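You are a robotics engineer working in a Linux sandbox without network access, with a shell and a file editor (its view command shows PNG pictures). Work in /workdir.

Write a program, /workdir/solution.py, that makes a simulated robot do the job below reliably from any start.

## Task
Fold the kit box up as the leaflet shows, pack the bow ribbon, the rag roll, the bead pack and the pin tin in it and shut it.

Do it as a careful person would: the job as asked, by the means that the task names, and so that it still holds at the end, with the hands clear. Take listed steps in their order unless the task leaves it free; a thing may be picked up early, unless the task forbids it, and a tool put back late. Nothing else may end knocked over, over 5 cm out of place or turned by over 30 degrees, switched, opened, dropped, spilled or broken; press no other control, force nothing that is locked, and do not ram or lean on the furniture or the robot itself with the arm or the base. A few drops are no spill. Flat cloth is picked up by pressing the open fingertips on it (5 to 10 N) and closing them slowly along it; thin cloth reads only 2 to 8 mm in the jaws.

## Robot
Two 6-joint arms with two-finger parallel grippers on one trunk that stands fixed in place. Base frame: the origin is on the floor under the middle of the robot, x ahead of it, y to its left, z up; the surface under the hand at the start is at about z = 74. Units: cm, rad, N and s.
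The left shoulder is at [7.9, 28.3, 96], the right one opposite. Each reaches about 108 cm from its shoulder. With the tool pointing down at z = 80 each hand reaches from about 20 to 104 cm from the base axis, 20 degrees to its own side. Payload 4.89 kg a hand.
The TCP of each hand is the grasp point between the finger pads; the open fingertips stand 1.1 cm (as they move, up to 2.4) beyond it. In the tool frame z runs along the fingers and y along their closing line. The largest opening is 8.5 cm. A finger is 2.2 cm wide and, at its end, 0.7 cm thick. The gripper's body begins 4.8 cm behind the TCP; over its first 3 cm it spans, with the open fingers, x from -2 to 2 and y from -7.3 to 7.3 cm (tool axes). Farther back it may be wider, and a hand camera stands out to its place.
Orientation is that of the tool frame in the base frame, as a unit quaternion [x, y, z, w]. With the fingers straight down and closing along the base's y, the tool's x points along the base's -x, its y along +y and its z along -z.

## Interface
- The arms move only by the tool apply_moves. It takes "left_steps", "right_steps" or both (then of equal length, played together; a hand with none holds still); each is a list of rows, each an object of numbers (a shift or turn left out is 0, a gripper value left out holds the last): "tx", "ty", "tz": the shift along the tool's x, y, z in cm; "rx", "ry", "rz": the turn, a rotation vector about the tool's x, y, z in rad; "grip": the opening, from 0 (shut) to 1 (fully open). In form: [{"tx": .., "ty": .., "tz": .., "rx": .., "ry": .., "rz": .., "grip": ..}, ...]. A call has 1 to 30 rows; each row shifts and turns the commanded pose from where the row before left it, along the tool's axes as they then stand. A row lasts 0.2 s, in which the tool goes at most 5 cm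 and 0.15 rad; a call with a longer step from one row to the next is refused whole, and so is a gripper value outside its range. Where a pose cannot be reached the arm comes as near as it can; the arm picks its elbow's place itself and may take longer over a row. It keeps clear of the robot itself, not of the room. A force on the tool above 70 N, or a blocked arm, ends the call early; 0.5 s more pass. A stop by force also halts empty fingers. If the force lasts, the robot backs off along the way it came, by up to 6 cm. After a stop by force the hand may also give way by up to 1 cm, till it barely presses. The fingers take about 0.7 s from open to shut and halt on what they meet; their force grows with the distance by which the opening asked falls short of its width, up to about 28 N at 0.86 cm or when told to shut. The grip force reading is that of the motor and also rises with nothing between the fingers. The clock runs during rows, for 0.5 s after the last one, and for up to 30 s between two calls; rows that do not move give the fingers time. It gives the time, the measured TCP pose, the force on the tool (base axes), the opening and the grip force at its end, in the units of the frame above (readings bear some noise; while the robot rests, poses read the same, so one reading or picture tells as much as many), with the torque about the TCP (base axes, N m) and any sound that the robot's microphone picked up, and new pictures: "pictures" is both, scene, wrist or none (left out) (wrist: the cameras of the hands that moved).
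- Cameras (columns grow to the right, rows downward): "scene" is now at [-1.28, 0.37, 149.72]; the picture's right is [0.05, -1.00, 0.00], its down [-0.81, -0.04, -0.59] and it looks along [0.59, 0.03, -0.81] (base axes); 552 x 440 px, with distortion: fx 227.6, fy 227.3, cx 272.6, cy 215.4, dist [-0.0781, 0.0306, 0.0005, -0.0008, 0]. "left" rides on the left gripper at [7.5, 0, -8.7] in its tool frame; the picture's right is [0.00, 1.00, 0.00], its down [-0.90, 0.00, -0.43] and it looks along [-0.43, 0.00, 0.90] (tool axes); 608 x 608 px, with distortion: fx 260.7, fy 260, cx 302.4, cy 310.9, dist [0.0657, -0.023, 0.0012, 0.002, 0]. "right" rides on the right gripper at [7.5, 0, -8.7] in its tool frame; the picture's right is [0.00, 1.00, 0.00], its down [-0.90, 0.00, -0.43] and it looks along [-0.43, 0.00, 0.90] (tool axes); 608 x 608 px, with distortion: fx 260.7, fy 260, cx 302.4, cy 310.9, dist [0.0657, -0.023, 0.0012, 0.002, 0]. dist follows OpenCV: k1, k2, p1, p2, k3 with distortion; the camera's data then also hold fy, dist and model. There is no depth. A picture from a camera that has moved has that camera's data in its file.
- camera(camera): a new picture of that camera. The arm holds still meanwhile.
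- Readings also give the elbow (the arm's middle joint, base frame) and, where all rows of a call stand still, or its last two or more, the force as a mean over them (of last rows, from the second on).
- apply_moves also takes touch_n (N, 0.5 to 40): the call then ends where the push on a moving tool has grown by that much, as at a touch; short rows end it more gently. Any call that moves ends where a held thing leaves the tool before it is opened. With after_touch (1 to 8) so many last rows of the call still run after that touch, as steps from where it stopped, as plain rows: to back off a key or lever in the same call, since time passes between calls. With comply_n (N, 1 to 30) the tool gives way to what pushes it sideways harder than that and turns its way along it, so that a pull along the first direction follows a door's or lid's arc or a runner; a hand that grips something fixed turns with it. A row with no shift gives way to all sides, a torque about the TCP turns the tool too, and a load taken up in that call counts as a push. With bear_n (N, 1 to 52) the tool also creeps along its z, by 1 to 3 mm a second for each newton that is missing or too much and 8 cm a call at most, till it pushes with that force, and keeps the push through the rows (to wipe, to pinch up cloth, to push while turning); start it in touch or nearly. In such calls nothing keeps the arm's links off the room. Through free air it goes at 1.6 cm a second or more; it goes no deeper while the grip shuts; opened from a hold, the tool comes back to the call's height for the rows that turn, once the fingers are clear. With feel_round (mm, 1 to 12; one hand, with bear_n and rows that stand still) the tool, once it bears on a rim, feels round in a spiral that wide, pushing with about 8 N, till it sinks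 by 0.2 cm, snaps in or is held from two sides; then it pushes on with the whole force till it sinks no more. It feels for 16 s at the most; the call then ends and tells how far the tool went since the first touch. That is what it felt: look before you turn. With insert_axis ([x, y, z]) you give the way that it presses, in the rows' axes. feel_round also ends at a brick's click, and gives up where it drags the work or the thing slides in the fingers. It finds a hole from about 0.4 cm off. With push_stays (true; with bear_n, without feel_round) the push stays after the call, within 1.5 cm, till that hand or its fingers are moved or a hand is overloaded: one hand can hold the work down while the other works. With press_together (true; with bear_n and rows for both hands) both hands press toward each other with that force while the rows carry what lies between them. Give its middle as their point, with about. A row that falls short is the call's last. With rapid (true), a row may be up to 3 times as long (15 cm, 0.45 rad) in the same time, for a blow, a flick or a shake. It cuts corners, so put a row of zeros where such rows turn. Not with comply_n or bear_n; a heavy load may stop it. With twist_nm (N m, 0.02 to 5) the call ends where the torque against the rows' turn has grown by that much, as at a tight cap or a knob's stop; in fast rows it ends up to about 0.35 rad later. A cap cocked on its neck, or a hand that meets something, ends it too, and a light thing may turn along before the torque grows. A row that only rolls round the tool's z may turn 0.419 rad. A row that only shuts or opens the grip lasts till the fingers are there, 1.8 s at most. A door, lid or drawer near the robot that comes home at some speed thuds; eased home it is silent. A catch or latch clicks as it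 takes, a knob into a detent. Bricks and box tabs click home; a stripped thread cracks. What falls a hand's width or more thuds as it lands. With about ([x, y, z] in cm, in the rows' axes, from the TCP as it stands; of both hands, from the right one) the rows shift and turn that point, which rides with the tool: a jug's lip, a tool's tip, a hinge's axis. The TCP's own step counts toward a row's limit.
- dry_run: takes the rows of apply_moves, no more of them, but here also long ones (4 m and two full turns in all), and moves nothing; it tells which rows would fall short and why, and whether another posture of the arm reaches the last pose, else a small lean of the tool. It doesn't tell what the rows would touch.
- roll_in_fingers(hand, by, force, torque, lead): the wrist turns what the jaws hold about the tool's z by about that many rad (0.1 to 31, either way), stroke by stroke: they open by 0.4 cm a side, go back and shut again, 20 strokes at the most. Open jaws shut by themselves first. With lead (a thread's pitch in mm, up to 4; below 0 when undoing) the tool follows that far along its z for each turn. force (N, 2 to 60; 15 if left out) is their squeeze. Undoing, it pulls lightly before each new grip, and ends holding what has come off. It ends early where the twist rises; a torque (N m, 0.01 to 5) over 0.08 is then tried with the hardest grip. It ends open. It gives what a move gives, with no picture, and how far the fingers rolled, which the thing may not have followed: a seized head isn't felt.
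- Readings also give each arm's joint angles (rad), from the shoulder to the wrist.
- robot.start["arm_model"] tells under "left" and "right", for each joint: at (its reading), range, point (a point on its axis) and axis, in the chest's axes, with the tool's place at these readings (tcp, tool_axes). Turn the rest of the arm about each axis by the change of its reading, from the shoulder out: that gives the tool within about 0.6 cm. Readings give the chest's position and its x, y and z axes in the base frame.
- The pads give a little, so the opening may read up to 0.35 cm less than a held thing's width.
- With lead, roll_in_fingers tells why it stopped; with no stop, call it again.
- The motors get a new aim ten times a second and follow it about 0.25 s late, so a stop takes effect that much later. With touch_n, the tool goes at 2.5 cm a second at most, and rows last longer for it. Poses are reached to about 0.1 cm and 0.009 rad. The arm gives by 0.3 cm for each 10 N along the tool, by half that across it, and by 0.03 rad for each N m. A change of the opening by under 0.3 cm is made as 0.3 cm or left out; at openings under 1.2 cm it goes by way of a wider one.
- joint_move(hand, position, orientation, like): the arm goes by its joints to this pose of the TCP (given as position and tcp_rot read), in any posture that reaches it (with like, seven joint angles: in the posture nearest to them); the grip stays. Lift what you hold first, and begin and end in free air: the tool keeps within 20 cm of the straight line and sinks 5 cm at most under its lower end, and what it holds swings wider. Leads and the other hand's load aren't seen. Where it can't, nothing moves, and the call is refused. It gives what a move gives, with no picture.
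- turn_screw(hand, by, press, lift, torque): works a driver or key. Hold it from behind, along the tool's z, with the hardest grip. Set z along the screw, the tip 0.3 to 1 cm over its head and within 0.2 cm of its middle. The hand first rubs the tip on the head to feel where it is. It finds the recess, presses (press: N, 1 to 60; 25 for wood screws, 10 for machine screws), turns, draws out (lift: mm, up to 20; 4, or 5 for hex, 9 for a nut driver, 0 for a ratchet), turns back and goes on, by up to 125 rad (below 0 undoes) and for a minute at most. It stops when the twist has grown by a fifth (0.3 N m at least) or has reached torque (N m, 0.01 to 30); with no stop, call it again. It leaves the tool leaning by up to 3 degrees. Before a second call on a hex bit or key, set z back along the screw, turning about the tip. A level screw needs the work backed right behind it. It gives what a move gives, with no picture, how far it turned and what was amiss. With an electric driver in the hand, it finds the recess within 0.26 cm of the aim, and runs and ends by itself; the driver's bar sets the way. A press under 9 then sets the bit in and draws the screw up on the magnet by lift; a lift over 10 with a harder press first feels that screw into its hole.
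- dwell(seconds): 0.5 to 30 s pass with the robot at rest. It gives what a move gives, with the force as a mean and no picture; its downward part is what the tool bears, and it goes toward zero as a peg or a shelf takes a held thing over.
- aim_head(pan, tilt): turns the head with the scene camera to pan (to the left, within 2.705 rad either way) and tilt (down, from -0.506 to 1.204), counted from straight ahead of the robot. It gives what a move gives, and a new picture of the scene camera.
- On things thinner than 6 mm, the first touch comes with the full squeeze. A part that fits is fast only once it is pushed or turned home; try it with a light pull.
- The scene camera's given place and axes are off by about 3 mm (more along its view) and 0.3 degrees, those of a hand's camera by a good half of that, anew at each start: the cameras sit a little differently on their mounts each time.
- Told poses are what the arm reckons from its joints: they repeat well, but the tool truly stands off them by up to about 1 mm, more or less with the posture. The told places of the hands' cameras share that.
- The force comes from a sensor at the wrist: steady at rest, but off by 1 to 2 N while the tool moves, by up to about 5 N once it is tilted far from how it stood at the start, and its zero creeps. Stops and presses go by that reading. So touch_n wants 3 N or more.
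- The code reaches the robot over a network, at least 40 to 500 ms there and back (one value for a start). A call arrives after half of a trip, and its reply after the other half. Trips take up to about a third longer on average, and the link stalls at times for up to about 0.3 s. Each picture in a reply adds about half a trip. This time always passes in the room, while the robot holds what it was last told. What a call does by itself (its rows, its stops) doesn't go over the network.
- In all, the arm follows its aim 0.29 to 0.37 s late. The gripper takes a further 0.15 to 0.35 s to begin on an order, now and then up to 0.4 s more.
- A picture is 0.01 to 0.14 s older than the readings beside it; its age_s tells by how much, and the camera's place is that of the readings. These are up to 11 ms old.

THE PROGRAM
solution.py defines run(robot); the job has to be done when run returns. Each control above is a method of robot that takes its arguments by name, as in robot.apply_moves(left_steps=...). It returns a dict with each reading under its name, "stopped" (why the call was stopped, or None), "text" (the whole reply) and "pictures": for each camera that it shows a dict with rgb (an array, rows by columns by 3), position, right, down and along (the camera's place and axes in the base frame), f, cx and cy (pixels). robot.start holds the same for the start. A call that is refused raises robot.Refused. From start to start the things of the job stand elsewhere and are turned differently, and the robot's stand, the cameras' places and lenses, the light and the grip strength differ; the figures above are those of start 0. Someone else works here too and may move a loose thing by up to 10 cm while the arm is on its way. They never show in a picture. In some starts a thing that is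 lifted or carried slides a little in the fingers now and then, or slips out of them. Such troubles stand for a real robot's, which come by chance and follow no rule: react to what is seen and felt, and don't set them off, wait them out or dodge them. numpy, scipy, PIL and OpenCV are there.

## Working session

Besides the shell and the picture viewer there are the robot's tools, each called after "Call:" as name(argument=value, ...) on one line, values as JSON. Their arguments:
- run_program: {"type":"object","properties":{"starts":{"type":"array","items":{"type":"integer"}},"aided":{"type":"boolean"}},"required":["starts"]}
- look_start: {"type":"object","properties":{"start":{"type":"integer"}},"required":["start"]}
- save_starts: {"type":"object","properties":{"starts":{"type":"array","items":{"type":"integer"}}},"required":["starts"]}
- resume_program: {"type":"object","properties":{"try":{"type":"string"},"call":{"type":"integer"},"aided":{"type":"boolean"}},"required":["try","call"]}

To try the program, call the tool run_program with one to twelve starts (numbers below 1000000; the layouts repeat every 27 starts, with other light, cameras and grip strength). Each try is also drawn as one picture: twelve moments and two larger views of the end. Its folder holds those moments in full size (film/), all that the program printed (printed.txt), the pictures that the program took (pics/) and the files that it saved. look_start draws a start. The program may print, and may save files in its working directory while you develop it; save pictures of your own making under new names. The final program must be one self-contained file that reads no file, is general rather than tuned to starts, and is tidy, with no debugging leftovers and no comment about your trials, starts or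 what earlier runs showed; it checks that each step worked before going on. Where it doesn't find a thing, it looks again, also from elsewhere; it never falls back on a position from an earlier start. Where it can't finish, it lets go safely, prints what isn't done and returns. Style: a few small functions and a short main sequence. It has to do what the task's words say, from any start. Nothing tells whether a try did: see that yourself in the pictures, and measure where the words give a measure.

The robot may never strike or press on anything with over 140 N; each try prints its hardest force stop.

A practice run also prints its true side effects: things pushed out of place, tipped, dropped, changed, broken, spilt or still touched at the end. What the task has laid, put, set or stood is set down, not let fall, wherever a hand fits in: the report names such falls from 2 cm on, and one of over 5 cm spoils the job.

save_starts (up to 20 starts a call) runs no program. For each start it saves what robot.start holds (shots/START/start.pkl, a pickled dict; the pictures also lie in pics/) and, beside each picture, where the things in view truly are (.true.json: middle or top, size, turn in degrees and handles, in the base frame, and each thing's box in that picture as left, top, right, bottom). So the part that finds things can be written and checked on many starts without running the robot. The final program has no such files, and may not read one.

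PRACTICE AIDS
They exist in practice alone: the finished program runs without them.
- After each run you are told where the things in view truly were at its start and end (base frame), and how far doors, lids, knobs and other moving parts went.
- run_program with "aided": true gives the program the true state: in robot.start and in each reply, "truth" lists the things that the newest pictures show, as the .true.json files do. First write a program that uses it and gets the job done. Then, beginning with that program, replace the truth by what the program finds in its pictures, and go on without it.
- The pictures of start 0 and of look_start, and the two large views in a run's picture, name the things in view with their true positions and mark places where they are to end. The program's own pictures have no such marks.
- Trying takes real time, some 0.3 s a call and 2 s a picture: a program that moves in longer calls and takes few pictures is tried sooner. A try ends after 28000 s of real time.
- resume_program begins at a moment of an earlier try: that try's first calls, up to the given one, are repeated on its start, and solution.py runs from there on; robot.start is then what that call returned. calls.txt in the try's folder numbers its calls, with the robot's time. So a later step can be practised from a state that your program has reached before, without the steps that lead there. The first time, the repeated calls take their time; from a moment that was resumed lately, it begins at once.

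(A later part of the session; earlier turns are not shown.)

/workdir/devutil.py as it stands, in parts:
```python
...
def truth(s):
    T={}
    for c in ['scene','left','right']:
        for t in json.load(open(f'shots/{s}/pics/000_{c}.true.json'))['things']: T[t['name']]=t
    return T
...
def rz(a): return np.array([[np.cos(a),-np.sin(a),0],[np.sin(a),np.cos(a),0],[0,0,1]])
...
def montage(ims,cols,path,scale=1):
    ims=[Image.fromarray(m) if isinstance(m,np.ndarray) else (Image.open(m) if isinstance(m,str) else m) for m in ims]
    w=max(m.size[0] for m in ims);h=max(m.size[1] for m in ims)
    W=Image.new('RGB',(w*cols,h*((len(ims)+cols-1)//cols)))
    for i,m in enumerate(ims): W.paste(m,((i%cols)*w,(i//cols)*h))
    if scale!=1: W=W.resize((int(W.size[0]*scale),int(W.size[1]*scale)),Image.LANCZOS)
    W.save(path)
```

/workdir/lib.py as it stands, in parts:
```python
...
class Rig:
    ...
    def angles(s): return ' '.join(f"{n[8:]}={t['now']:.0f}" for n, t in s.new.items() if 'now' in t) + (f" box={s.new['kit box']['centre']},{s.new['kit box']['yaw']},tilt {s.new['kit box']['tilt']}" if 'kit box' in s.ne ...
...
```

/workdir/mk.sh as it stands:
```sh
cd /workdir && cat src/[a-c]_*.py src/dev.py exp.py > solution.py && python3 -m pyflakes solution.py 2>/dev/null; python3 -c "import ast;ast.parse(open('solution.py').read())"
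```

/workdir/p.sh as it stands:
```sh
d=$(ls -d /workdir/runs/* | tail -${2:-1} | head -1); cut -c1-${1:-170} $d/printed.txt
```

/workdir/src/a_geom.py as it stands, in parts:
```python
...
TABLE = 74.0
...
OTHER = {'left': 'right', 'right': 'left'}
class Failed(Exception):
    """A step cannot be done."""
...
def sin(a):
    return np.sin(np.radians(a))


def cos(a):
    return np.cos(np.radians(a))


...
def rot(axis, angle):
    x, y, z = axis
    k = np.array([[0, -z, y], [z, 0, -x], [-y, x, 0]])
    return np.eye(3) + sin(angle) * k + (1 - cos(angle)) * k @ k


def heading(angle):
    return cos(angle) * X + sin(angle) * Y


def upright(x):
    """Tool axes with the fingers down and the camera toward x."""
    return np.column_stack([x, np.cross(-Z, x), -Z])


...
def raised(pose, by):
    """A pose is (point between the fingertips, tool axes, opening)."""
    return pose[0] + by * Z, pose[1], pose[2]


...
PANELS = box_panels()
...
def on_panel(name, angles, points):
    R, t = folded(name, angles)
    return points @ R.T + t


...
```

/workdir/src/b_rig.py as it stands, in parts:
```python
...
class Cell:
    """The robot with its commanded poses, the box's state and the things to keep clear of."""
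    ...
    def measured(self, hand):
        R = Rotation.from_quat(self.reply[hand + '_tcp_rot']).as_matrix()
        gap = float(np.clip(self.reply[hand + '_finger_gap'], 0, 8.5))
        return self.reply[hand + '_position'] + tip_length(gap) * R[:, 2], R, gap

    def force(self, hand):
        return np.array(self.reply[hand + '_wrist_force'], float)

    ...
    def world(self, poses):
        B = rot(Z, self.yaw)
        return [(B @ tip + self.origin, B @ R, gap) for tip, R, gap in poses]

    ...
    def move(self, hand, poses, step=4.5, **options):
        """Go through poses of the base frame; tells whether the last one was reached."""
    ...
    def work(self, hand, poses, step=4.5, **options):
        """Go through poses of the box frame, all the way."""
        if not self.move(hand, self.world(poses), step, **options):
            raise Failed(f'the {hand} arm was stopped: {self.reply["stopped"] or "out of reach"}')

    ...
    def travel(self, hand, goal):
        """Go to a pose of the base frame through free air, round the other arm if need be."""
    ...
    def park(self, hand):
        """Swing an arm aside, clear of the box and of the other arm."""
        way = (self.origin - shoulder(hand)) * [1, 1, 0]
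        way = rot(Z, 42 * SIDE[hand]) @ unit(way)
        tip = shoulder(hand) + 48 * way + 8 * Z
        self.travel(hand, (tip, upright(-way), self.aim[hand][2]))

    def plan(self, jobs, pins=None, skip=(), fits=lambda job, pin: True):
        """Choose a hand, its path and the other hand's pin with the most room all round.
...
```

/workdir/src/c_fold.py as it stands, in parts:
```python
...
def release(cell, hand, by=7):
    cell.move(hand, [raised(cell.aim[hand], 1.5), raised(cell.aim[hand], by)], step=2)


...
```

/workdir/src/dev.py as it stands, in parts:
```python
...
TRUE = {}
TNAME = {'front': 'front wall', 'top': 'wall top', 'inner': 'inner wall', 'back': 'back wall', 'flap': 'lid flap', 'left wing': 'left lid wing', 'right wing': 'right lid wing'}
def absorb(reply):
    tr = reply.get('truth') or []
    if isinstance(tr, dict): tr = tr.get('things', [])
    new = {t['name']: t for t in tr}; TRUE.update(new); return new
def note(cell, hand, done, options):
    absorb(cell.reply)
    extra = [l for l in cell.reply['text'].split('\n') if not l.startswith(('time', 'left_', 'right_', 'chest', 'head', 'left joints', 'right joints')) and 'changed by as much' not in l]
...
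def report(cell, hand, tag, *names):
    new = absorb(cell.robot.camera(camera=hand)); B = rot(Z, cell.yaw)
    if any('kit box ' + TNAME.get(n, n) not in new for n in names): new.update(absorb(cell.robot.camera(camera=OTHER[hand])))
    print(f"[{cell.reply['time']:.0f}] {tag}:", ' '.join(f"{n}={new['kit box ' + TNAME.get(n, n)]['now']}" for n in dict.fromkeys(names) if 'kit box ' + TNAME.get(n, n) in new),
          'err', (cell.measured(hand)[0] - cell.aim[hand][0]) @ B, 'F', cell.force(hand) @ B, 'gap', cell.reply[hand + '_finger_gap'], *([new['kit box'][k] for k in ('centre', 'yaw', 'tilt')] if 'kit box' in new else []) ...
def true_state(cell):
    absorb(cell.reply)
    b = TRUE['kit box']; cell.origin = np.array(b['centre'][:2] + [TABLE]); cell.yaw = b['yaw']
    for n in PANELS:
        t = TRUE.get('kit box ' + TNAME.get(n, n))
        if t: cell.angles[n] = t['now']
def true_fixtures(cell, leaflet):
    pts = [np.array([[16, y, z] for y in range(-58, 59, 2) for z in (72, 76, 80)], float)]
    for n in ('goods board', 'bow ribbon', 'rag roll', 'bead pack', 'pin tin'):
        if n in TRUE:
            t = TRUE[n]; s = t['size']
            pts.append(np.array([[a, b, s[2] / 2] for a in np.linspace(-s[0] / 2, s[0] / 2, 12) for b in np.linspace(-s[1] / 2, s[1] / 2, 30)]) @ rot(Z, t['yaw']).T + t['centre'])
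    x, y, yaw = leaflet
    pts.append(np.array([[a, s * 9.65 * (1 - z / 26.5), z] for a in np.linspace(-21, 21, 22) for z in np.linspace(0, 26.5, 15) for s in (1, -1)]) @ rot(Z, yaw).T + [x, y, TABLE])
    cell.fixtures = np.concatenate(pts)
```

```bash
cd /workdir && cat > exp.py <<'E'
def jaws(crease, u, R0, low, t, gap):
    """Pose with the middle between the low fingertip corners at (out, up) of a crease, tilted in by t."""
    R = rot(np.cross(u, Z), t) @ R0
    corner = -1.1 * np.sign(np.round(R0[2, 0], 3)) * R[:, 0]
    return crease * [1, 1, 0] + low[0] * u + low[1] * Z - corner, R, gap

def stroke(crease, u, R0, length, d, angles, press, squeeze, h=0.25):
    poses = []
    for angle in angles:
        t = 0
        for _ in range(4):
            a = np.array([-d - 0.7 * (1 - cos(t)), 0.3 + 0.7 * sin(max(t, 0))])
            v = np.array([length * cos(angle), 0.15 + length * sin(angle)]) - a
            g = np.sqrt(v @ v - h * h)
            t = np.degrees(np.arctan2(v[1], v[0]) - np.arctan2(h, g))
        g -= squeeze
        poses.append(jaws(crease, u, R0, a + (g / 2 + max(squeeze, 0) / 2) * np.array([cos(t), sin(t)]) - [0, press], t, g))
    return poses

def run(robot):
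    cell = Cell(robot); true_state(cell); true_fixtures(cell, (103.5, 10.9, -40))
    cell.park('left'); cell.park('right')
    for name, length, press, squeeze in (('right wing', 4.5, 1.0, 0.6), ('right side', 5.35, 1.0, 0.6), ('flap', 4.5, 0.7, 0.6)):
        _, crease, u, _ = PANELS[name]
        jobs = []
        for camera in (1, -1):
            R0 = upright(camera * np.cross(Z, u))
            path = stroke(crease, u, R0, length, 3, (0, 40, 80), 0, 0)
            jobs.append((0, path + [raised(path[0], 7)], R0))
        hand, (_, path, R0), _ = cell.plan(jobs)
        for tops in ((28,), (40, 50, 60, 70, 80), (70, 80, 90, 100, 110)):
            a = cell.angles[name]; d = 7.8 - length * cos(a); h = max(0.25, length * sin(a))
            first = stroke(crease, u, R0, length, d, [a], 0, -0.6, h)[0]
            if a < 3: cell.travel(hand, cell.world([raised(first, 7)])[0])
            cell.work(hand, [raised(first, 4), raised(first, 1), raised(first, -press), raised(first, -press)], step=1.5)
            cell.work(hand, stroke(crease, u, R0, length, d, [a] * 4, press, squeeze, h))
            report(cell, hand, 'squeezed %.2f %.1f' % (cell.aim[hand][2], cell.reply[hand + '_finger_force']), name)
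            for b in tops:
                cell.move(hand, cell.world(stroke(crease, u, R0, length, d, np.arange(a + 2, b + 0.1, 2), press, squeeze, h)))
                report(cell, hand, 'to %d t=%.0f %.2f %.1f' % (b, np.degrees(np.arccos(-cell.aim[hand][1][2, 2])), cell.aim[hand][2], cell.reply[hand + '_finger_force']), name)
                a = b
                if TRUE['kit box ' + TNAME.get(name, name)]['now'] < b - 20: break
            tip, R, gap = cell.aim[hand]
            cell.move(hand, [(tip + press * Z, R, gap), (tip + press * Z, R, 8.4), (tip + press * Z, R, 8.4), (tip + press * Z, R, 8.4)])
            cell.move(hand, cell.world([raised(first, 4)]))
            report(cell, hand, 'rest', name); true_state(cell)
        release(cell, hand)
        cell.park(hand)
E
sh mk.sh
```

```text
(no output)
```

Call:
run_program(starts=[14], aided=true)

```text
start 14: the program crashed; ended at 156 s after 73 calls; force stops 0; side effects: none; picture: runs/026_start14/film.png
truly, at the start (base frame, cm): kit box middle [69.3, -9.6, 74.1], turned -134.0 degrees; bow ribbon middle [44.9, 9.8, 76.1], turned -54.0 degrees; kit box inside top [69.4, -9.7, 74.3], turned -134.0 degrees; rag roll middle [51.8, 14.8, 76.2], turned -54.0 degrees; bead pack middle [58.5, 19.6, 76.1], turned -54.0 degrees; pin tin middle [65.2, 24.4, 76.0], turned -54.0 degrees; kit box right front ear middle [52.0, -10.7, 74.1], turned to -0.0 degrees (shut 90.0, open 0.0); kit box right side middle [60.4, -18.8, 74.1], turned to -0.0 degrees (shut 90.0, open 0.0); kit box front wall middle [60.8, -1.4, 74.1], turned to -0.0 degrees (shut 90.0, open 0.0); kit box wall top middle [58.6, 0.7, 74.1], turned to -0.0 degrees (shut 90.0, open 0.0); kit box right back ear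 middle [68.9, -26.9, 74.1], turned to 0.0 degrees (shut 90.0, open 0.0); goods board middle [55.1, 17.1, 74.4], turned -54.0 degrees; kit box inner wall middle [56.5, 2.7, 74.1], turned to -0.0 degrees (shut 90.0, open 0.0); kit box back wall middle [77.8, -17.8, 74.1], turned to -0.0 degrees (shut 90.0, open 0.0); kit box left front ear middle [69.7, 7.8, 74.1], turned to -0.0 degrees (shut 90.0, open 0.0); kit box left side middle [78.2, -0.3, 74.1], turned to 0.0 degrees (shut 90.0, open 0.0)
truly, at the end (base frame, cm): kit box middle [72.6, -4.4, 74.1], turned -126.0 degrees; bow ribbon middle [44.9, 9.8, 76.1], turned -54.0 degrees; kit box inside top [72.7, -4.5, 74.3], turned -126.0 degrees; rag roll middle [51.8, 14.8, 76.2], turned -54.0 degrees; bead pack middle [58.5, 19.6, 76.1], turned -54.0 degrees; pin tin middle [65.2, 24.4, 76.0], turned -54.0 degrees; goods board middle [55.1, 17.1, 74.4], turned -54.0 degrees
truly, parts that move: kit box right front ear turns from 90 (shut) to 0 (open) degrees: -0 at the start, -0 to 0.1 on the way, 0 at the end; kit box right side turns from 90 (shut) to 0 (open) degrees: -0 at the start, -0 to 30.9 on the way, 17 at the end; kit box front wall turns from 90 (shut) to 0 (open) degrees: -0 at the start, -0 to -0 on the way, 0 at the end; kit box wall top turns from 90 (shut) to 0 (open) degrees: -0 at the start, -0 to -0 on the way, 0 at the end; kit box right back ear turns from 90 (shut) to 0 (open) degrees: 0 at the start, 0 to 0.1 on the way, 0.1 at the end; kit box inner wall turns from 90 (shut) to 0 (open) degrees: -0 at the start, -0 to -0 on the way, 0 at the end; kit box back wall turns from 90 (shut) to 0 (open) degrees: -0 at the start, -0.1 to 0.1 on the way, 0 at the end; kit box left front ear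 turns from 90 (shut) to 0 (open) degrees: -0 at the start, -0 to -0 on the way, -0 at the end
15.9 ] gap 6.05 [70.7, -7.7, 74.2] -130.0 0
[66] to 80 t=21 5.19 4.9: right wing=80.2 err [-0.08  0.18  0.48] F [ 3.66  1.59 10.6 ] gap 5.17 [70.7, -7.6, 74.2] -130.0 0
[70] to 90 t=24 4.61 3.8: right wing=89.2 err [-0.03  0.13  0.32] F [2.31 0.55 6.6 ] gap 4.8 [70.7, -7.5, 74.2] -130.0 0
[73] to 100 t=27 3.98 2.4: right wing=99.6 err [-0.02  0.06  0.25] F [4.23 0.63 6.2 ] gap 4.11 [70.7, -7.5, 74.2] -130.0 0
[76] to 110 t=29 3.29 1.8: right wing=104.8 err [0.04 0.09 0.27] F [3.93 1.43 5.4 ] gap 3.48 [70.8, -7.3, 74.2] -129.0 0
[81] rest: right wing=58.6 err [0.03 0.01 0.02] F [ 0.16  0.27 -0.2 ] gap 8.4 [71.1, -6.0, 74.1] -125.0 0
   plan left room 2.0
[100] squeezed 7.20 8.5: right side=0.1 err [ 0.36 -0.04  1.01] F [ 3.79 -4.55 17.2 ] gap 7.57 [71.1, -6.1, 74.1] -125.0 0
   ! left stopped in row 13 (left hand): the held thing left the tool; the commanded pose is now the measured one
[105] to 28 t=13 6.95 0.5: right side=0.2 err [ 0.    0.   -0.02] F [ 0.3  -1.13  1.8 ] gap 6.89 [71.0, -6.3, 74.1] -125.0 0
[109] rest: right side=0.2 err [-0.01  0.04 -0.06] F [-0.06  0.08 -0.2 ] gap 8.47 [71.0, -6.3, 74.1] -125.0 0
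[116] squeezed 7.20 9.7: right side=0.2 err [0.27 0.07 1.  ] F [ 5.19 -3.57 19.6 ] gap 7.57 [70.9, -6.4, 74.1] -125.0 0
[121] to 40 t=21 6.70 10.5: right side=30.9 err [0.09 0.18 0.66] F [ 5.98  0.53 12.1 ] gap 6.93 [71.2, -6.1, 74.1] -125.0 0
[125] to 50 t=29 6.38 0.2: right side=10.7 err [-0.07  0.02  0.02] F [-0.7 -1.1  1.6] gap 6.51 [71.0, -6.3, 74.1] -125.0 0
[129] rest: right side=10.7 err [-0.03 -0.01 -0.09] F [-0.61  0.18  0.  ] gap 8.45 [71.2, -6.1, 74.1] -125.0 0
[135] squeezed 7.18 8.9: right side=10.8 err [0.09 0.15 0.87] F [ 1.07 -1.7  16.8 ] gap 7.44 [71.3, -6.1, 74.1] -125.0 0
[143] to 70 t=35 5.72 0.2: right side=17.0 err [-0.09  0.05  0.08] F [0.9  0.63 0.8 ] gap 5.83 [72.4, -4.7, 74.1] -126.0 0
[148] rest: right side=17.0 err [-0.07  0.06 -0.09] F [ 0.   0.  -0.3] gap 8.45 [72.6, -4.4, 74.1] -126.0 0
   plan right room -4.4
Traceback (most recent call last):
  File "solution.py", line 557, in run
    hand, (_, path, R0), _ = cell.plan(jobs)
                             ~~~~~~~~~^^^^^^
  File "solution.py", line 340, in plan
    raise Failed('no way to place the hands')
<run_path>.Failed: no way to place the hands
```

```bash
cd /workdir && sh p.sh | head -24
```

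```text
   plan right room 0.5
[16] squeezed 7.20 12.6: right wing=1.9 err [-0.04  0.01  0.86] F [ 4.89 -3.62 15.8 ] gap 7.52 [69.3, -9.6, 74.2] -134.0 0
[22] to 28 t=12 6.91 11.9: right wing=27.3 err [-0.06  0.11  0.73] F [ 6.64 -0.54 13.8 ] gap 7.19 [69.4, -9.6, 74.2] -134.0 0
[26] rest: right wing=9.6 err [-0.06 -0.02 -0.02] F [-0.06  0.35 -0.2 ] gap 8.4 [69.6, -9.3, 74.2] -133.0 0
[31] squeezed 7.19 9.5: right wing=12.2 err [-0.12  0.11  0.91] F [ 3.8 -0.7 15.9] gap 7.48 [69.7, -9.1, 74.2] -133.0 0
[36] to 40 t=14 6.67 9.7: right wing=39.4 err [-0.09  0.13  0.77] F [ 5.88  0.29 13.5 ] gap 6.89 [69.8, -9.1, 74.2] -133.0 0
[39] to 50 t=20 6.36 9.7: right wing=48.6 err [-0.12  0.12  0.68] F [ 4.76  0.61 14.4 ] gap 6.64 [69.9, -9.0, 74.2] -133.0 0
[43] to 60 t=25 6.00 8.7: right wing=55.6 err [-0.03  0.12  0.63] F [ 6.83  1.04 13.6 ] gap 6.31 [70.0, -8.8, 74.2] -133.0 0
   ! right stopped in row 5 (right hand): the held thing left the tool; the commanded pose is now the measured one
[46] to 70 t=30 5.59 0.0: right wing=28.4 err [-0. -0.  0.] F [2.29 0.77 1.5 ] gap 5.61 [70.3, -8.0, 74.2] -131.0 0
[51] rest: right wing=28.4 err [-0.01  0.08 -0.06] F [ 0.23  0.49 -0.2 ] gap 8.47 [70.4, -7.8, 74.2] -131.0 0
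[57] squeezed 7.16 13.1: right wing=28.4 err [0.04 0.07 0.94] F [ 4.94 -4.32 18.7 ] gap 7.44 [70.4, -7.9, 74.2] -131.0 0
[63] to 70 t=16 5.78 8.9: right wing=62.9 err [-0.03  0.19  0.75] F [ 5.59  0.88 15.9 ] gap 6.05 [70.7, -7.7, 74.2] -130.0 0
[66] to 80 t=21 5.19 4.9: right wing=80.2 err [-0.08  0.18  0.48] F [ 3.66  1.59 10.6 ] gap 5.17 [70.7, -7.6, 74.2] -130.0 0
[70] to 90 t=24 4.61 3.8: right wing=89.2 err [-0.03  0.13  0.32] F [2.31 0.55 6.6 ] gap 4.8 [70.7, -7.5, 74.2] -130.0 0
[73] to 100 t=27 3.98 2.4: right wing=99.6 err [-0.02  0.06  0.25] F [4.23 0.63 6.2 ] gap 4.11 [70.7, -7.5, 74.2] -130.0 0
[76] to 110 t=29 3.29 1.8: right wing=104.8 err [0.04 0.09 0.27] F [3.93 1.43 5.4 ] gap 3.48 [70.8, -7.3, 74.2] -129.0 0
[81] rest: right wing=58.6 err [0.03 0.01 0.02] F [ 0.16  0.27 -0.2 ] gap 8.4 [71.1, -6.0, 74.1] -125.0 0
   plan left room 2.0
[100] squeezed 7.20 8.5: right side=0.1 err [ 0.36 -0.04  1.01] F [ 3.79 -4.55 17.2 ] gap 7.57 [71.1, -6.1, 74.1] -125.0 0
   ! left stopped in row 13 (left hand): the held thing left the tool; the commanded pose is now the measured one
[105] to 28 t=13 6.95 0.5: right side=0.2 err [ 0.    0.   -0.02] F [ 0.3  -1.13  1.8 ] gap 6.89 [71.0, -6.3, 74.1] -125.0 0
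[109] rest: right side=0.2 err [-0.01  0.04 -0.06] F [-0.06  0.08 -0.2 ] gap 8.47 [71.0, -6.3, 74.1] -125.0 0
[116] squeezed 7.20 9.7: right side=0.2 err [0.27 0.07 1.  ] F [ 5.19 -3.57 19.6 ] gap 7.57 [70.9, -6.4, 74.1] -125.0 0
```

```bash
cd /workdir && python3 - <<'E'
s=open('exp.py').read()
s=s[:s.index('def run')]+'''
def run(robot):
    cell = Cell(robot); true_state(cell); true_fixtures(cell, (103.5, 10.9, -40))
    cell.park('left'); cell.park('right')
    name, length, press, squeeze = 'right wing', 4.5, 1.2, 0.6
    _, crease, u, _ = PANELS[name]
    hand = 'right'; R0 = upright(np.cross(Z, u))
    cell.travel('left', cell.world([(np.array([11, 15, 6.0]), rot(X, 50) @ upright(-Y), 8.5)])[0])
    for tops in ((10, 20, 28,), (30, 40, 50, 55, 60, 65, 70, 75, 80),):
        a = cell.angles[name]; d = 7.8 - length * cos(a); h = max(0.25, length * sin(a))
        first = stroke(crease, u, R0, length, d, [a], 0, -0.6, h)[0]
        if a < 3: cell.travel(hand, cell.world([raised(first, 7)])[0])
        cell.work(hand, [raised(first, 4), raised(first, 1), raised(first, -press), raised(first, -press)], step=1.5)
        robot.camera(camera='left')
        cell.work(hand, stroke(crease, u, R0, length, d, [a] * 4, press, squeeze, h))
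        robot.camera(camera='left')
        for b in tops:
            cell.move(hand, cell.world(stroke(crease, u, R0, length, d, np.linspace(a, b, 2 + int((b - a) / 2))[1:], press, squeeze, h)))
            absorb(robot.camera(camera='left'))
            print(b, 't=%.0f %.2f %.1f' % (np.degrees(np.arccos(-cell.aim[hand][1][2, 2])), cell.aim[hand][2], cell.reply[hand + '_finger_force']), 't meas %.1f' % np.degrees(np.arccos(-cell.measured(hand)[1][2, 2])), TRUE['kit box right lid wing']['now'], cell.force(hand) @ rot(Z, cell.yaw), cell.reply['right_finger_gap'])
            a = b
        tip, R, gap = cell.aim[hand]
        cell.move(hand, [(tip + press * Z, R, gap), (tip + press * Z, R, 8.4), (tip + press * Z, R, 8.4), (tip + press * Z, R, 8.4)])
        cell.move(hand, cell.world([raised(first, 4)]))
        absorb(robot.camera(camera='right')); true_state(cell)
'''
open('exp.py','w').write(s)
E
sh mk.sh
```

```text
(no output)
```

Call:
run_program(starts=[14], aided=true)

```text
start 14: the program ran to its end; ended at 76 s after 42 calls; force stops 0; side effects: none; picture: runs/027_start14/film.png
truly, at the start (base frame, cm): kit box middle [69.3, -9.6, 74.1], turned -134.0 degrees; bow ribbon middle [44.9, 9.8, 76.1], turned -54.0 degrees; kit box inside top [69.4, -9.7, 74.3], turned -134.0 degrees; rag roll middle [51.8, 14.8, 76.2], turned -54.0 degrees; bead pack middle [58.5, 19.6, 76.1], turned -54.0 degrees; pin tin middle [65.2, 24.4, 76.0], turned -54.0 degrees; kit box right front ear middle [52.0, -10.7, 74.1], turned to -0.0 degrees (shut 90.0, open 0.0); kit box right side middle [60.4, -18.8, 74.1], turned to -0.0 degrees (shut 90.0, open 0.0); kit box front wall middle [60.8, -1.4, 74.1], turned to -0.0 degrees (shut 90.0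, open 0.0); kit box wall top middle [58.6, 0.7, 74.1], turned to -0.0 degrees (shut 90.0, open 0.0); kit box right back ear middle [68.9, -26.9, 74.1], turned to 0.0 degrees (shut 90.0, open 0.0); goods board middle [55.1, 17.1, 74.4], turned -54.0 degrees; kit box inner wall middle [56.5, 2.7, 74.1], turned to -0.0 degrees (shut 90.0, open 0.0); kit box back wall middle [77.8, -17.8, 74.1], turned to -0.0 degrees (shut 90.0, open 0.0); kit box left front ear middle [69.7, 7.8, 74.1], turned to -0.0 degrees (shut 90.0, open 0.0); kit box left side middle [78.2, -0.3, 74.1], turned to 0.0 degrees (shut 90.0, open 0.0)
truly, at the end (base frame, cm): kit box middle [70.6, -7.4, 74.2], turned -130.0 degrees; kit box right lid wing middle [81.3, -31.3, 75.1], turned to 28.7 degrees (shut 90.0, open 0.0); kit box right back ear middle [71.4, -24.8, 74.2], turned to 0.0 degrees (shut 90.0, open 0.0); kit box lid middle [88.4, -22.2, 74.1], turned to 0.0 degrees (shut 90.0, open 0.0); kit box right side middle [62.4, -17.2, 74.2], turned to 0.0 degrees (shut 90.0, open 0.0); kit box back wall middle [79.7, -15.0, 74.2], turned to -0.0 degrees (shut 90.0, open 0.0); kit box lid flap middle [96.7, -29.2, 74.2], turned to 0.2 degrees (shut 90.0, open 0.0); kit box right front ear middle [53.4, -9.7, 74.2], turned to 0.0 degrees (shut 90.0, open 0.0); kit box left lid wing middle [96.2, -13.4, 74.2], turned to 0.2 degrees (shut 90.0, open 0.0); kit box left back ear middle [87.8, -5.1, 74.2], turned to 0.0 degrees (shut 90.0, open 0.0); kit box front wall middle [61.5, 0.2, 74.2], turned to 0.0 degrees (shut 90.0, open 0.0); kit box left side middle [78.8, 2.4, 74.2], turned to 0.0 degrees (shut 90.0, open 0.0); kit box wall top middle [59.2, 2.1, 74.2], turned to -0.0 degrees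 (shut 90.0, open 0.0); kit box inner wall middle [57.0, 4.0, 74.2], turned to -0.0 degrees (shut 90.0, open 0.0); kit box left front ear middle [69.8, 10.0, 74.2], turned to 0.1 degrees (shut 90.0, open 0.0)
truly, parts that move: kit box right front ear turns from 90 (shut) to 0 (open) degrees: -0 at the start, -0 to -0 on the way, 0 at the end; kit box right side turns from 90 (shut) to 0 (open) degrees: -0 at the start, -0 to -0 on the way, 0 at the end; kit box front wall turns from 90 (shut) to 0 (open) degrees: -0 at the start, -0 to -0 on the way, 0 at the end; kit box wall top turns from 90 (shut) to 0 (open) degrees: -0 at the start, -0 to -0 on the way, -0 at the end; kit box right back ear turns from 90 (shut) to 0 (open) degrees: 0 at the start, 0 to 0 on the way, 0 at the end; kit box inner wall turns from 90 (shut) to 0 (open) degrees: -0 at the start, -0 to -0 on the way, -0 at the end; kit box back wall turns from 90 (shut) to 0 (open) degrees: -0 at the start, -0.1 to -0 on the way, -0 at the end; kit box left front ear turns from 90 (shut) to 0 (open) degrees: -0 at the start, -0 to 0.1 on the way, 0.1 at the end
10 t=3 7.15 14.2 t meas 0.7 10.9 [ 4.74 -4.18 17.3 ] 7.57
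20 t=8 7.04 13.6 t meas 6.0 20.1 [ 5.21 -1.22 16.6 ] 7.44
28 t=12 6.91 14.7 t meas 10.9 28.8 [ 7.59 -2.82 18.7 ] 7.24
30 t=9 6.90 13.9 t meas 7.7 30.5 [ 6.64 -0.26 17.  ] 7.33
40 t=14 6.66 13.1 t meas 13.0 40.5 [ 6.35 -0.96 18.2 ] 6.95
50 t=19 6.36 11.9 t meas 18.5 50.2 [ 6.37  0.03 16.8 ] 6.64
55 t=22 6.19 11.1 t meas 21.2 55.2 [ 7.08  0.72 17.2 ] 6.49
60 t=24 6.00 10.9 t meas 24.1 59.8 [ 7.86  0.78 17.6 ] 6.27
65 t=27 5.80 10.0 t meas 27.0 60.4 [ 8.43  0.63 16.4 ] 6.07
70 t=29 5.59 1.6 t meas 29.1 46.3 [3.2  0.86 4.6 ] 5.76
   ! right stopped in row 3 (right hand): the held thing left the tool; the commanded pose is now the measured one
75 t=32 5.36 0.1 t meas 31.6 32.5 [2.48 0.17 2.1 ] 5.57
80 t=34 5.12 0.2 t meas 34.0 28.7 [0.71 0.41 2.8 ] 4.31
```

```bash
cd /workdir && d=$(ls -d runs/* | tail -1); ls $d/pics | grep left.png; python3 - <<E
from devutil import *
import glob
fs=sorted(glob.glob('$d/pics/*left.png'))
montage(fs[1:][:16],4,'m1.png',0.6)
E
```

```text
000_left.png
009_left.png
012_left.png
014_left.png
017_left.png
019_left.png
025_left.png
028_left.png
030_left.png
033_left.png
035_left.png
038_left.png
040_left.png
043_left.png
045_left.png
048_left.png
050_left.png
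```

View /workdir/m1.png

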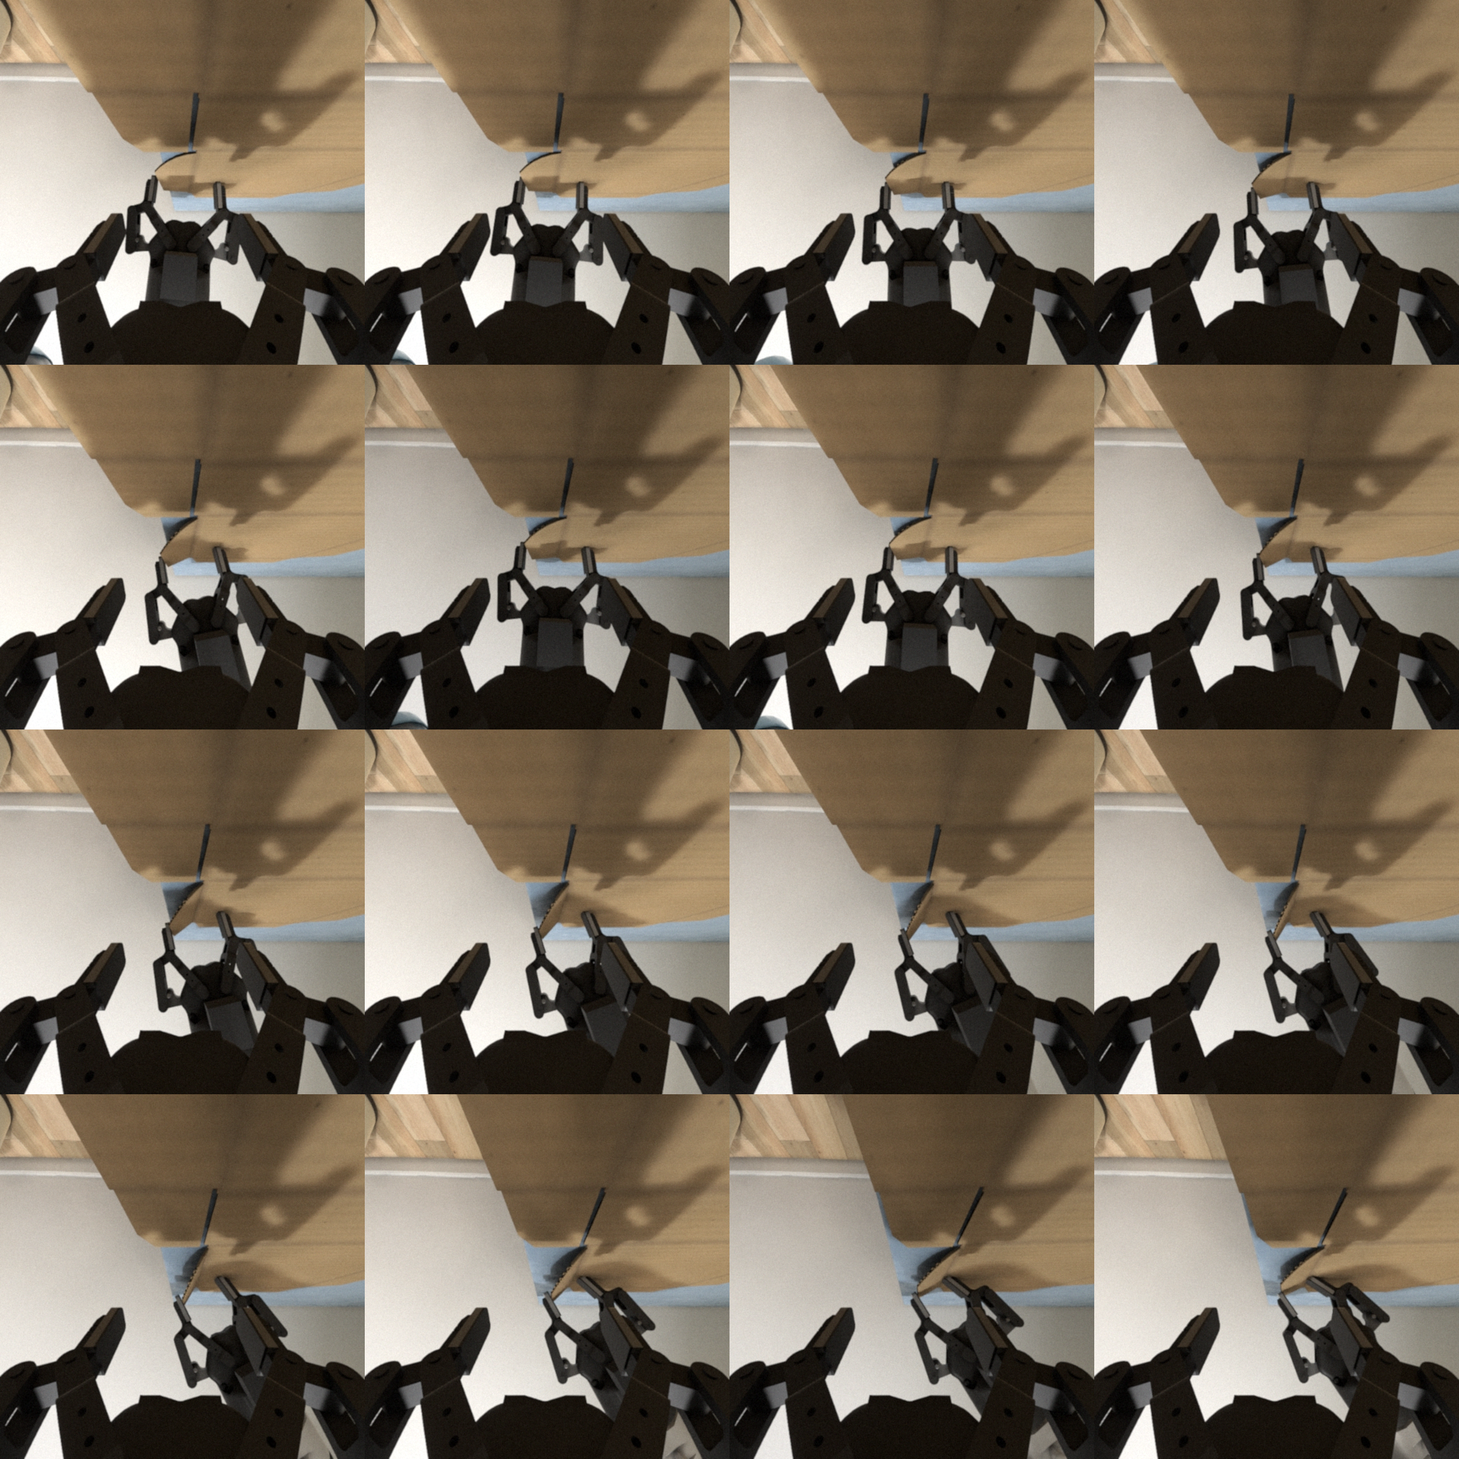

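```bash
cd /workdir && python3 - <<'E'
from devutil import *
import numpy as np
acc={}
for s in range(27):
    T=truth(s); b=T['kit box']
    # refine yaw using far pivots
    R=rz(np.radians(b['yaw']))
    for n,t in T.items():
        if 'pivot' in t: acc.setdefault(n,[]).append((np.array(t['pivot'])-b['centre'])@R)
for n,v in acc.items(): print(n,len(v),np.round(np.mean(v,0),2))
E
cat > src/c_fold.py <<'E'


# ---------------------------------------------------------------- folding

def pin_options(spots, gaps=(8.0,)):
    """Open fingertips on the card, leaning about their closing line with the camera on top."""
    options = []
    for (x, y), way, lean, gap in itertools.product(spots, range(0, 360, 30), (10, 25, 38), gaps):
        R = rot(np.cross(Z, heading(way)), lean) @ upright(-heading(way))
        pose = np.array([x, y, 0.3 + 1.1 * sin(lean)]) - 1.1 * cos(lean) * heading(way), R, gap
        options.append((lean / 100 + (8 - gap) / 10, [pose, raised(pose, 7)], np.array([x, y, 0]), way, lean))
    return options


def press(cell, hand, pose, force=40):
    """Pin the card; the push stays while the other hand works."""
    cell.travel(hand, cell.world([raised(pose, 7)])[0])
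    cell.work(hand, [raised(pose, 1.5), raised(pose, 0.05)], step=2)
    down = [float(v) for v in pose[1].T @ -Z]
    cell.move(hand, [cell.aim[hand]] * 8, bear_n=force, push_stays=True, insert_axis=down)


def release(cell, hand, by=7):
    goal = raised(cell.aim[hand], by)
    if not cell.move(hand, [raised(cell.aim[hand], 1.5), goal], step=2):
        cell.move(hand, [goal], step=2)


def astride(crease, u, R0, inner, tilt, gap):
    """Jaws across a crease, tilted inward, with the inner fingertip at (out, up) of it."""
    R = rot(np.cross(u, Z), tilt) @ R0
    out, up = inner + gap / 2 * np.array([cos(tilt), sin(tilt)])
    return crease * [1, 1, 0] + out * u + up * Z + 1.1 * np.sign(np.round(R0[2, 0], 3)) * R[:, 0], R, gap


def stroke(crease, u, R0, length, start, over, most, push, squeeze, widest=7.9):
    """One finger pins the card while the other carries a panel's edge up and then pushes it over.

    Gives the open pose at the start, the poses of the stroke and the angle that it reaches.
    """
    def edge(angle, tilt):
        """The panel's edge from the inner fingertip: along the closing line and up the pad."""
        tip = np.array([-inset - 0.7 * (1 - cos(tilt)), 0.3 + 0.7 * sin(max(tilt, 0))])
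        out, up = np.array([length * cos(angle), 0.15 + length * sin(angle)]) - tip
        return tip, out * cos(tilt) + up * sin(tilt), up * cos(tilt) - out * sin(tilt)
    inset = min(widest - length * cos(start), length + 1.2)
    height = np.clip(length * sin(start), 0.2, 3.0)
    tilts, poses = np.arange(-2, most + 0.1, 0.25), []
    for angle in np.arange(start, over + 0.1, 2.5):
        tilt = min(tilts, key=lambda t: abs(edge(angle, t)[2] - height))
        if tilt == tilts[-1] and angle - tilt < 52:
            break
        tip, gap, _ = edge(angle, tilt)
        if angle > 90 + tilt:
            tilt = min(tilt, np.degrees(np.arctan2(sin(angle), inset / (length - 0.9) + cos(angle))))
            tip = edge(angle, tilt)[0]
            gap = (tip[0] * sin(angle) + (0.15 - tip[1]) * cos(angle) - 0.15) / sin(tilt - angle)
        if not poses:
            first = astride(crease, u, R0, tip, tilt, 8.5)
        shut = np.interp(angle - tilt, [45, 75], [squeeze, 0.15])
        poses.append(astride(crease, u, R0, tip + [shut / 2, -push], tilt, gap - shut))
        reached = angle
    return first, poses, reached


def fold_up(cell, name, length, over, wanted, places):
    """Ratchet a wall, wing or flap up and bend it over, till it stands by itself."""
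    _, middle, u, _ = PANELS[name]
    across = np.cross(Z, u)
    family = [n for n in PANELS if name in (n, PANELS[n][0])]
    jobs = []
    for t, camera, lean in itertools.product(places, (1, -1), (-24, -12, 0, 12, 24)):
        R0 = rot(u, lean) @ upright(camera * across)
        first, poses, _ = stroke(middle + t * across, u, R0, length, 0, over, 25, 0, 0)
        last = stroke(middle + t * across, u, R0, length, 60, over, 25, 0, 0)[1]
        jobs.append((abs(lean) / 15 + abs(t) / 10, [first, raised(first, 7), poses[-1], last[10], last[-1]], middle + t * across, R0))
    hand, (_, path, crease, R0), _ = cell.plan(jobs, skip=family)
    cell.park(OTHER[hand])
    cell.travel(hand, cell.world(path[1:2])[0])
    for _ in range(9):
        start = max(cell.angles[name], 0)
        if start >= wanted:
            return
        most, push, squeeze = (FIRST if start < 5 else LATER)
        first, poses, reached = stroke(crease, u, R0, length, start, over if start > 52 else 118, most, push, squeeze)
        cell.work(hand, [raised(first, 6), raised(first, 0.8)] + [raised(first, -push)] * 2, step=2)
        cell.move(hand, cell.world(poses[:1] * 3 + poses))
        report(cell, hand, 'to %.0f g %.2f f %.1f' % (reached, poses[-1][2], cell.reply[hand + '_finger_force']), name)
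        back = [raised(pose, 0)[:2] + (min(pose[2] + 1.0, 8.5),) for pose in poses[:0:-4]]
        cell.move(hand, cell.world(back + [raised(first, -push / 2)] * 3))
        release(cell, hand, 7)
        report(cell, hand, '     rest', name)
        true_state(cell)
    raise Failed(f'the {name} does not stand')
E
python3 - <<'E'
s=open('/workdir/src/dev.py').read()
a=s.index('def true_state'); b=s.index('def true_fixtures')
s=s[:a]+'''def true_state(cell):
    for hand in ('scene', 'left', 'right'):
        absorb(cell.robot.camera(camera=hand)) if hand == 'scene' and not NEW else None
    for n in PANELS:
        t = TRUE.get('kit box ' + TNAME.get(n, n))
        if t: cell.angles[n] = t['now']
    P, Q = [], []
    for n, (parent, crease, way, _) in PANELS.items():
        t = NEW.get('kit box ' + TNAME.get(n, n) if parent else 'kit box')
        if t and n in PIVOT: P.append(on_panel(parent or 'base', cell.angles, np.array([*PIVOT[n], 0.15]))[:2]); Q.append(t.get('pivot', t['centre'])[:2])
    P, Q = np.array(P), np.array(Q)
    if len(P) < 3: print('   few truths', len(P)); return
    p, q = P - P.mean(0), Q - Q.mean(0)
    cell.yaw = np.degrees(np.arctan2((p[:, 0] * q[:, 1] - p[:, 1] * q[:, 0]).sum(), (p * q).sum()))
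    cell.origin = np.r_[Q.mean(0) - rot(Z, cell.yaw)[:2, :2] @ P.mean(0), TABLE]
NEW = {}
PIVOT = {'base': (0, 0), 'front': (0, -9.16), 'top': (0, -14.46), 'inner': (0, -15.14), 'back': (0, 9.16), 'lid': (0, 14.45), 'flap': (0, 31.75), 'left side': (-10.15, 0), 'right side': (10.15, 0)}
'''+s[b:]
s=s.replace("    new = {t['name']: t for t in tr}; TRUE.update(new); return new","    new = {t['name']: t for t in tr}; TRUE.update(new)\n    if reply.get('pictures'): NEW.clear(); NEW.update(new)\n    return new")
s=s.replace("*([new['kit box'][k] for k in ('centre', 'yaw', 'tilt')] if 'kit box' in new else []))","cell.origin[:2], '%.1f' % cell.yaw)")
open('/workdir/src/dev.py','w').write(s)
E
```

```text
kit box right side 27 [ 1.014e+01 -1.000e-02  0.000e+00]
kit box right front ear 22 [12.85 -8.83  0.  ]
kit box right back ear 18 [12.87  8.8   0.  ]
kit box front wall 25 [-0.01 -9.17  0.  ]
kit box inner wall 22 [-1.000e-02 -1.514e+01  0.000e+00]
kit box wall top 26 [-1.000e-02 -1.446e+01  0.000e+00]
kit box left front ear 20 [-12.9  -8.8   0. ]
kit box back wall 26 [-0.01  9.16  0.  ]
kit box lid 8 [-0.   14.45  0.  ]
kit box left back ear 16 [-12.89   8.84   0.  ]
kit box left lid wing 4 [-9.72 23.11  0.  ]
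kit box right lid wing 10 [ 9.69 23.11  0.  ]
kit box lid flap 2 [ 0.11 31.75  0.  ]
kit box left side 20 [-1.015e+01  1.000e-02  0.000e+00]
```

```bash
cd /workdir && sed -i "s/'right side': (10.15, 0)}/'right side': (10.15, 0), 'left wing': (-9.7, 23.1), 'right wing': (9.7, 23.1),\n 'left front ear': (-12.88, -8.82), 'right front ear': (12.88, -8.82), 'left back ear': (-12.88, 8.82), 'right back ear': (12.88, 8.82)}/" src/dev.py && cat > exp.py <<'E'
FIRST = (15, 1.0, 0.6)
LATER = (25, 0.7, 0.4)
def run(robot):
    cell = Cell(robot); absorb(robot.start); true_state(cell); true_fixtures(cell, (103.5, 10.9, -40))
    cell.park('left'); cell.park('right')
    for name, length, over, wanted, places in (('right side', 5.35, 142, 74, (0, -3, 3)), ('left side', 5.35, 142, 74, (0, -3, 3)), ('right wing', 4.5, 160, 88, (0,)), ('flap', 4.5, 168, 92, (0,))):
        try: fold_up(cell, name, length, over, wanted, places)
        except Failed as e: print(e)
E
sh mk.sh; python3 - <<'E'
exec(open('/workdir/solution.py').read())
for L in (5.35,4.5):
  a=0
  for i in range(7):
    most,push,sq=FIRST if a<5 else LATER
    f,p,r=stroke(np.array([10.,0,0]),X,upright(Y),L,a,150 if a>52 else 118,most,push,sq)
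    print(L,round(a),r,len(p),p[0][2].round(2),p[-1][2].round(2), np.round([np.degrees(np.arccos(-q[1][2,2])) for q in p[::4]]), np.round([q[2] for q in p[::4]],1))
    a=0.63*(r-14)
E
```

```text
5.35 0 27.5 12 7.3 7.02 [ 2.  4. 10.] [7.3 7.3 7.1]
5.35 9 48.505 17 7.49 6.72 [ 1.  5. 11. 18. 24.] [7.5 7.4 7.2 7.  6.7]
5.35 22 66.73815 19 7.47 6.09 [ 1.  5. 10. 16. 21.] [7.5 7.3 7.  6.7 6.3]
5.35 33 115.72503449999999 34 7.45 2.95 [ 1.  4.  9. 14. 18. 23. 25. 25. 25.] [7.5 7.1 6.8 6.4 5.9 5.4 4.8 3.9 3. ]
5.35 64 149.086771735 35 8.28 5.8 [10. 14. 17. 19. 20. 21. 19. 14.  0.] [8.3 7.7 7.1 6.4 5.5 5.  4.6 4.4 5.5]
5.35 85 147.60466619305 26 7.89 6.83 [15. 17. 18. 17. 15.  9.  2.] [7.9 7.1 6.3 5.9 5.5 5.5 6.8]
5.35 84 149.1709397016215 27 7.96 6.86 [15. 17. 18. 18. 15. 10.  0.] [8.  7.2 6.3 5.9 5.6 5.5 6.5]
4.5 0 32.5 14 7.3 6.91 [ 2.  3.  8. 13.] [7.3 7.3 7.1 7. ]
4.5 12 61.655 21 7.49 6.23 [ 1.  4.  9. 14. 19. 24.] [7.5 7.4 7.2 6.9 6.6 6.2]
4.5 30 117.52264999999987 36 7.46 3.41 [ 1.  4.  8. 12. 16. 19. 22. 25. 25.] [7.5 7.2 6.9 6.5 6.1 5.6 5.1 4.5 3.7]
4.5 65 147.71926949999994 34 7.68 5.93 [ 6.  9. 11. 12. 12. 11.  8.  0.  2.] [7.7 7.2 6.6 5.9 5.4 5.2 5.1 5.6 5.9]
4.5 84 149.24313978499998 27 6.66 5.95 [10. 12. 12. 11.  8.  1.  2.] [6.7 6.  5.5 5.2 5.1 5.5 5.9]
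4.5 85 147.70317806455 26 6.61 5.93 [11. 12. 12. 11.  8.  0.  2.] [6.6 5.9 5.4 5.2 5.1 5.6 5.9]
4.5 84 149.23300218066652 27 6.67 5.95 [10. 12. 12. 11.  8.  1.  2.] [6.7 6.  5.5 5.2 5.1 5.5 5.9]
```

```bash
cd /workdir && python3 - <<'E'
s=open('src/c_fold.py').read()
a=s.index('def stroke'); b=s.index('def fold_up')
s=s[:a]+'''def stroke(crease, u, R0, length, start, over, most, push, squeeze):
    """One finger pins the card while the other carries a panel's edge up and then pushes it over.

    The edge sticks to the pad till the panel is steep, so up to there the hand tilts with it.
    Gives the open pose at the start, the poses of the stroke and the angle that it reaches.
    """
    def edge(angle, tilt):
        """The inner fingertip, and the panel's edge from it: along the closing line and up the pad."""
        tip = np.array([-inset - 0.7 * (1 - cos(tilt)), 0.3 + 0.7 * sin(max(tilt, 0))])
        out, up = np.array([length * cos(angle), 0.15 + length * sin(angle)]) - tip
        return tip, out * cos(tilt) + up * sin(tilt), up * cos(tilt) - out * sin(tilt)
    height = np.clip(length * sin(start), 0.2, 3.0)
    inset = min(np.sqrt(7.9 ** 2 + height ** 2 - (length * sin(start)) ** 2) - length * cos(start), length + 1.2)
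    tilt, poses = -2.0, []
    for angle in np.arange(start, over + 0.1, 2.5):
        while edge(angle, tilt)[2] > height and tilt < most:
            tilt += 0.25
        if tilt >= most and angle - tilt < 52:
            break
        if angle > 85:
            tilt = min(tilt + 1.5, most, np.degrees(np.arctan2(sin(angle), inset / (length - 0.9) + cos(angle))))
        tip, gap, _ = edge(angle, tilt)
        if angle > 90 + tilt:
            gap = (tip[0] * sin(angle) + (0.15 - tip[1]) * cos(angle) - 0.15) / sin(tilt - angle)
        if not poses:
            first = astride(crease, u, R0, tip, tilt, 8.5)
        shut = np.interp(angle - tilt, [45, 75], [squeeze, 0.15])
        poses.append(astride(crease, u, R0, tip + [shut / 2, -push], tilt, gap - shut))
        reached = angle
    return first, poses, reached


'''+s[b:]
open('src/c_fold.py','w').write(s)
E
sh mk.sh; python3 - <<'E'
exec(open('/workdir/solution.py').read())
for L in (5.35,4.5):
  a=0
  for i in range(5):
    most,push,sq=FIRST if a<5 else LATER
    f,p,r=stroke(np.array([10.,0,0]),X,upright(Y),L,a,(142 if L>5 else 168) if a>52 else 118,most,push,sq)
    print(L,round(a),r,len(p),p[0][2].round(2),p[-1][2].round(2), np.round([np.degrees(np.arccos(-q[1][2,2])) for q in p[::4]]), np.round([q[2] for q in p[::4]],1))
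    a=0.63*(r-14)
E
```

```text
5.35 0 25.0 11 7.3 7.07 [ 2.  4. 10.] [7.3 7.3 7.1]
5.35 7 46.93 17 7.49 6.77 [ 1.  5. 12. 18. 24.] [7.5 7.4 7.3 7.  6.8]
5.35 21 65.7459 19 7.47 6.14 [ 1.  5. 10. 16. 22.] [7.5 7.3 7.  6.7 6.3]
5.35 33 117.599917 35 7.45 2.86 [ 1.  4.  9. 14. 19. 23. 25. 25. 25.] [7.5 7.2 6.8 6.4 6.  5.4 4.8 3.9 3. ]
5.35 65 140.26794771 31 7.41 2.99 [12. 16. 21. 25. 25. 25. 25. 25.] [7.4 6.9 6.3 5.7 4.9 4.1 3.7 3.2]
4.5 0 32.5 14 7.3 6.91 [ 2.  3.  8. 14.] [7.3 7.3 7.1 7. ]
4.5 12 61.655 21 7.49 6.23 [ 1.  4.  9. 14. 19. 24.] [7.5 7.4 7.2 6.9 6.6 6.2]
4.5 30 117.52264999999987 36 7.46 3.41 [ 1.  4.  8. 12. 16. 19. 25. 25. 25.] [7.5 7.2 6.9 6.5 6.1 5.6 5.2 4.5 3.7]
4.5 65 167.71926949999994 42 7.5 1.56 [ 7.  9. 13. 18. 24. 25. 25. 25. 25. 25. 24.] [7.5 7.  6.5 6.  5.5 4.9 4.4 3.9 3.3 2.6 1.7]
4.5 97 166.84313978499995 29 5.87 1.79 [14. 20. 25. 25. 25. 25. 25. 20.] [5.9 5.4 4.9 4.4 3.9 3.3 2.5 1.8]
```

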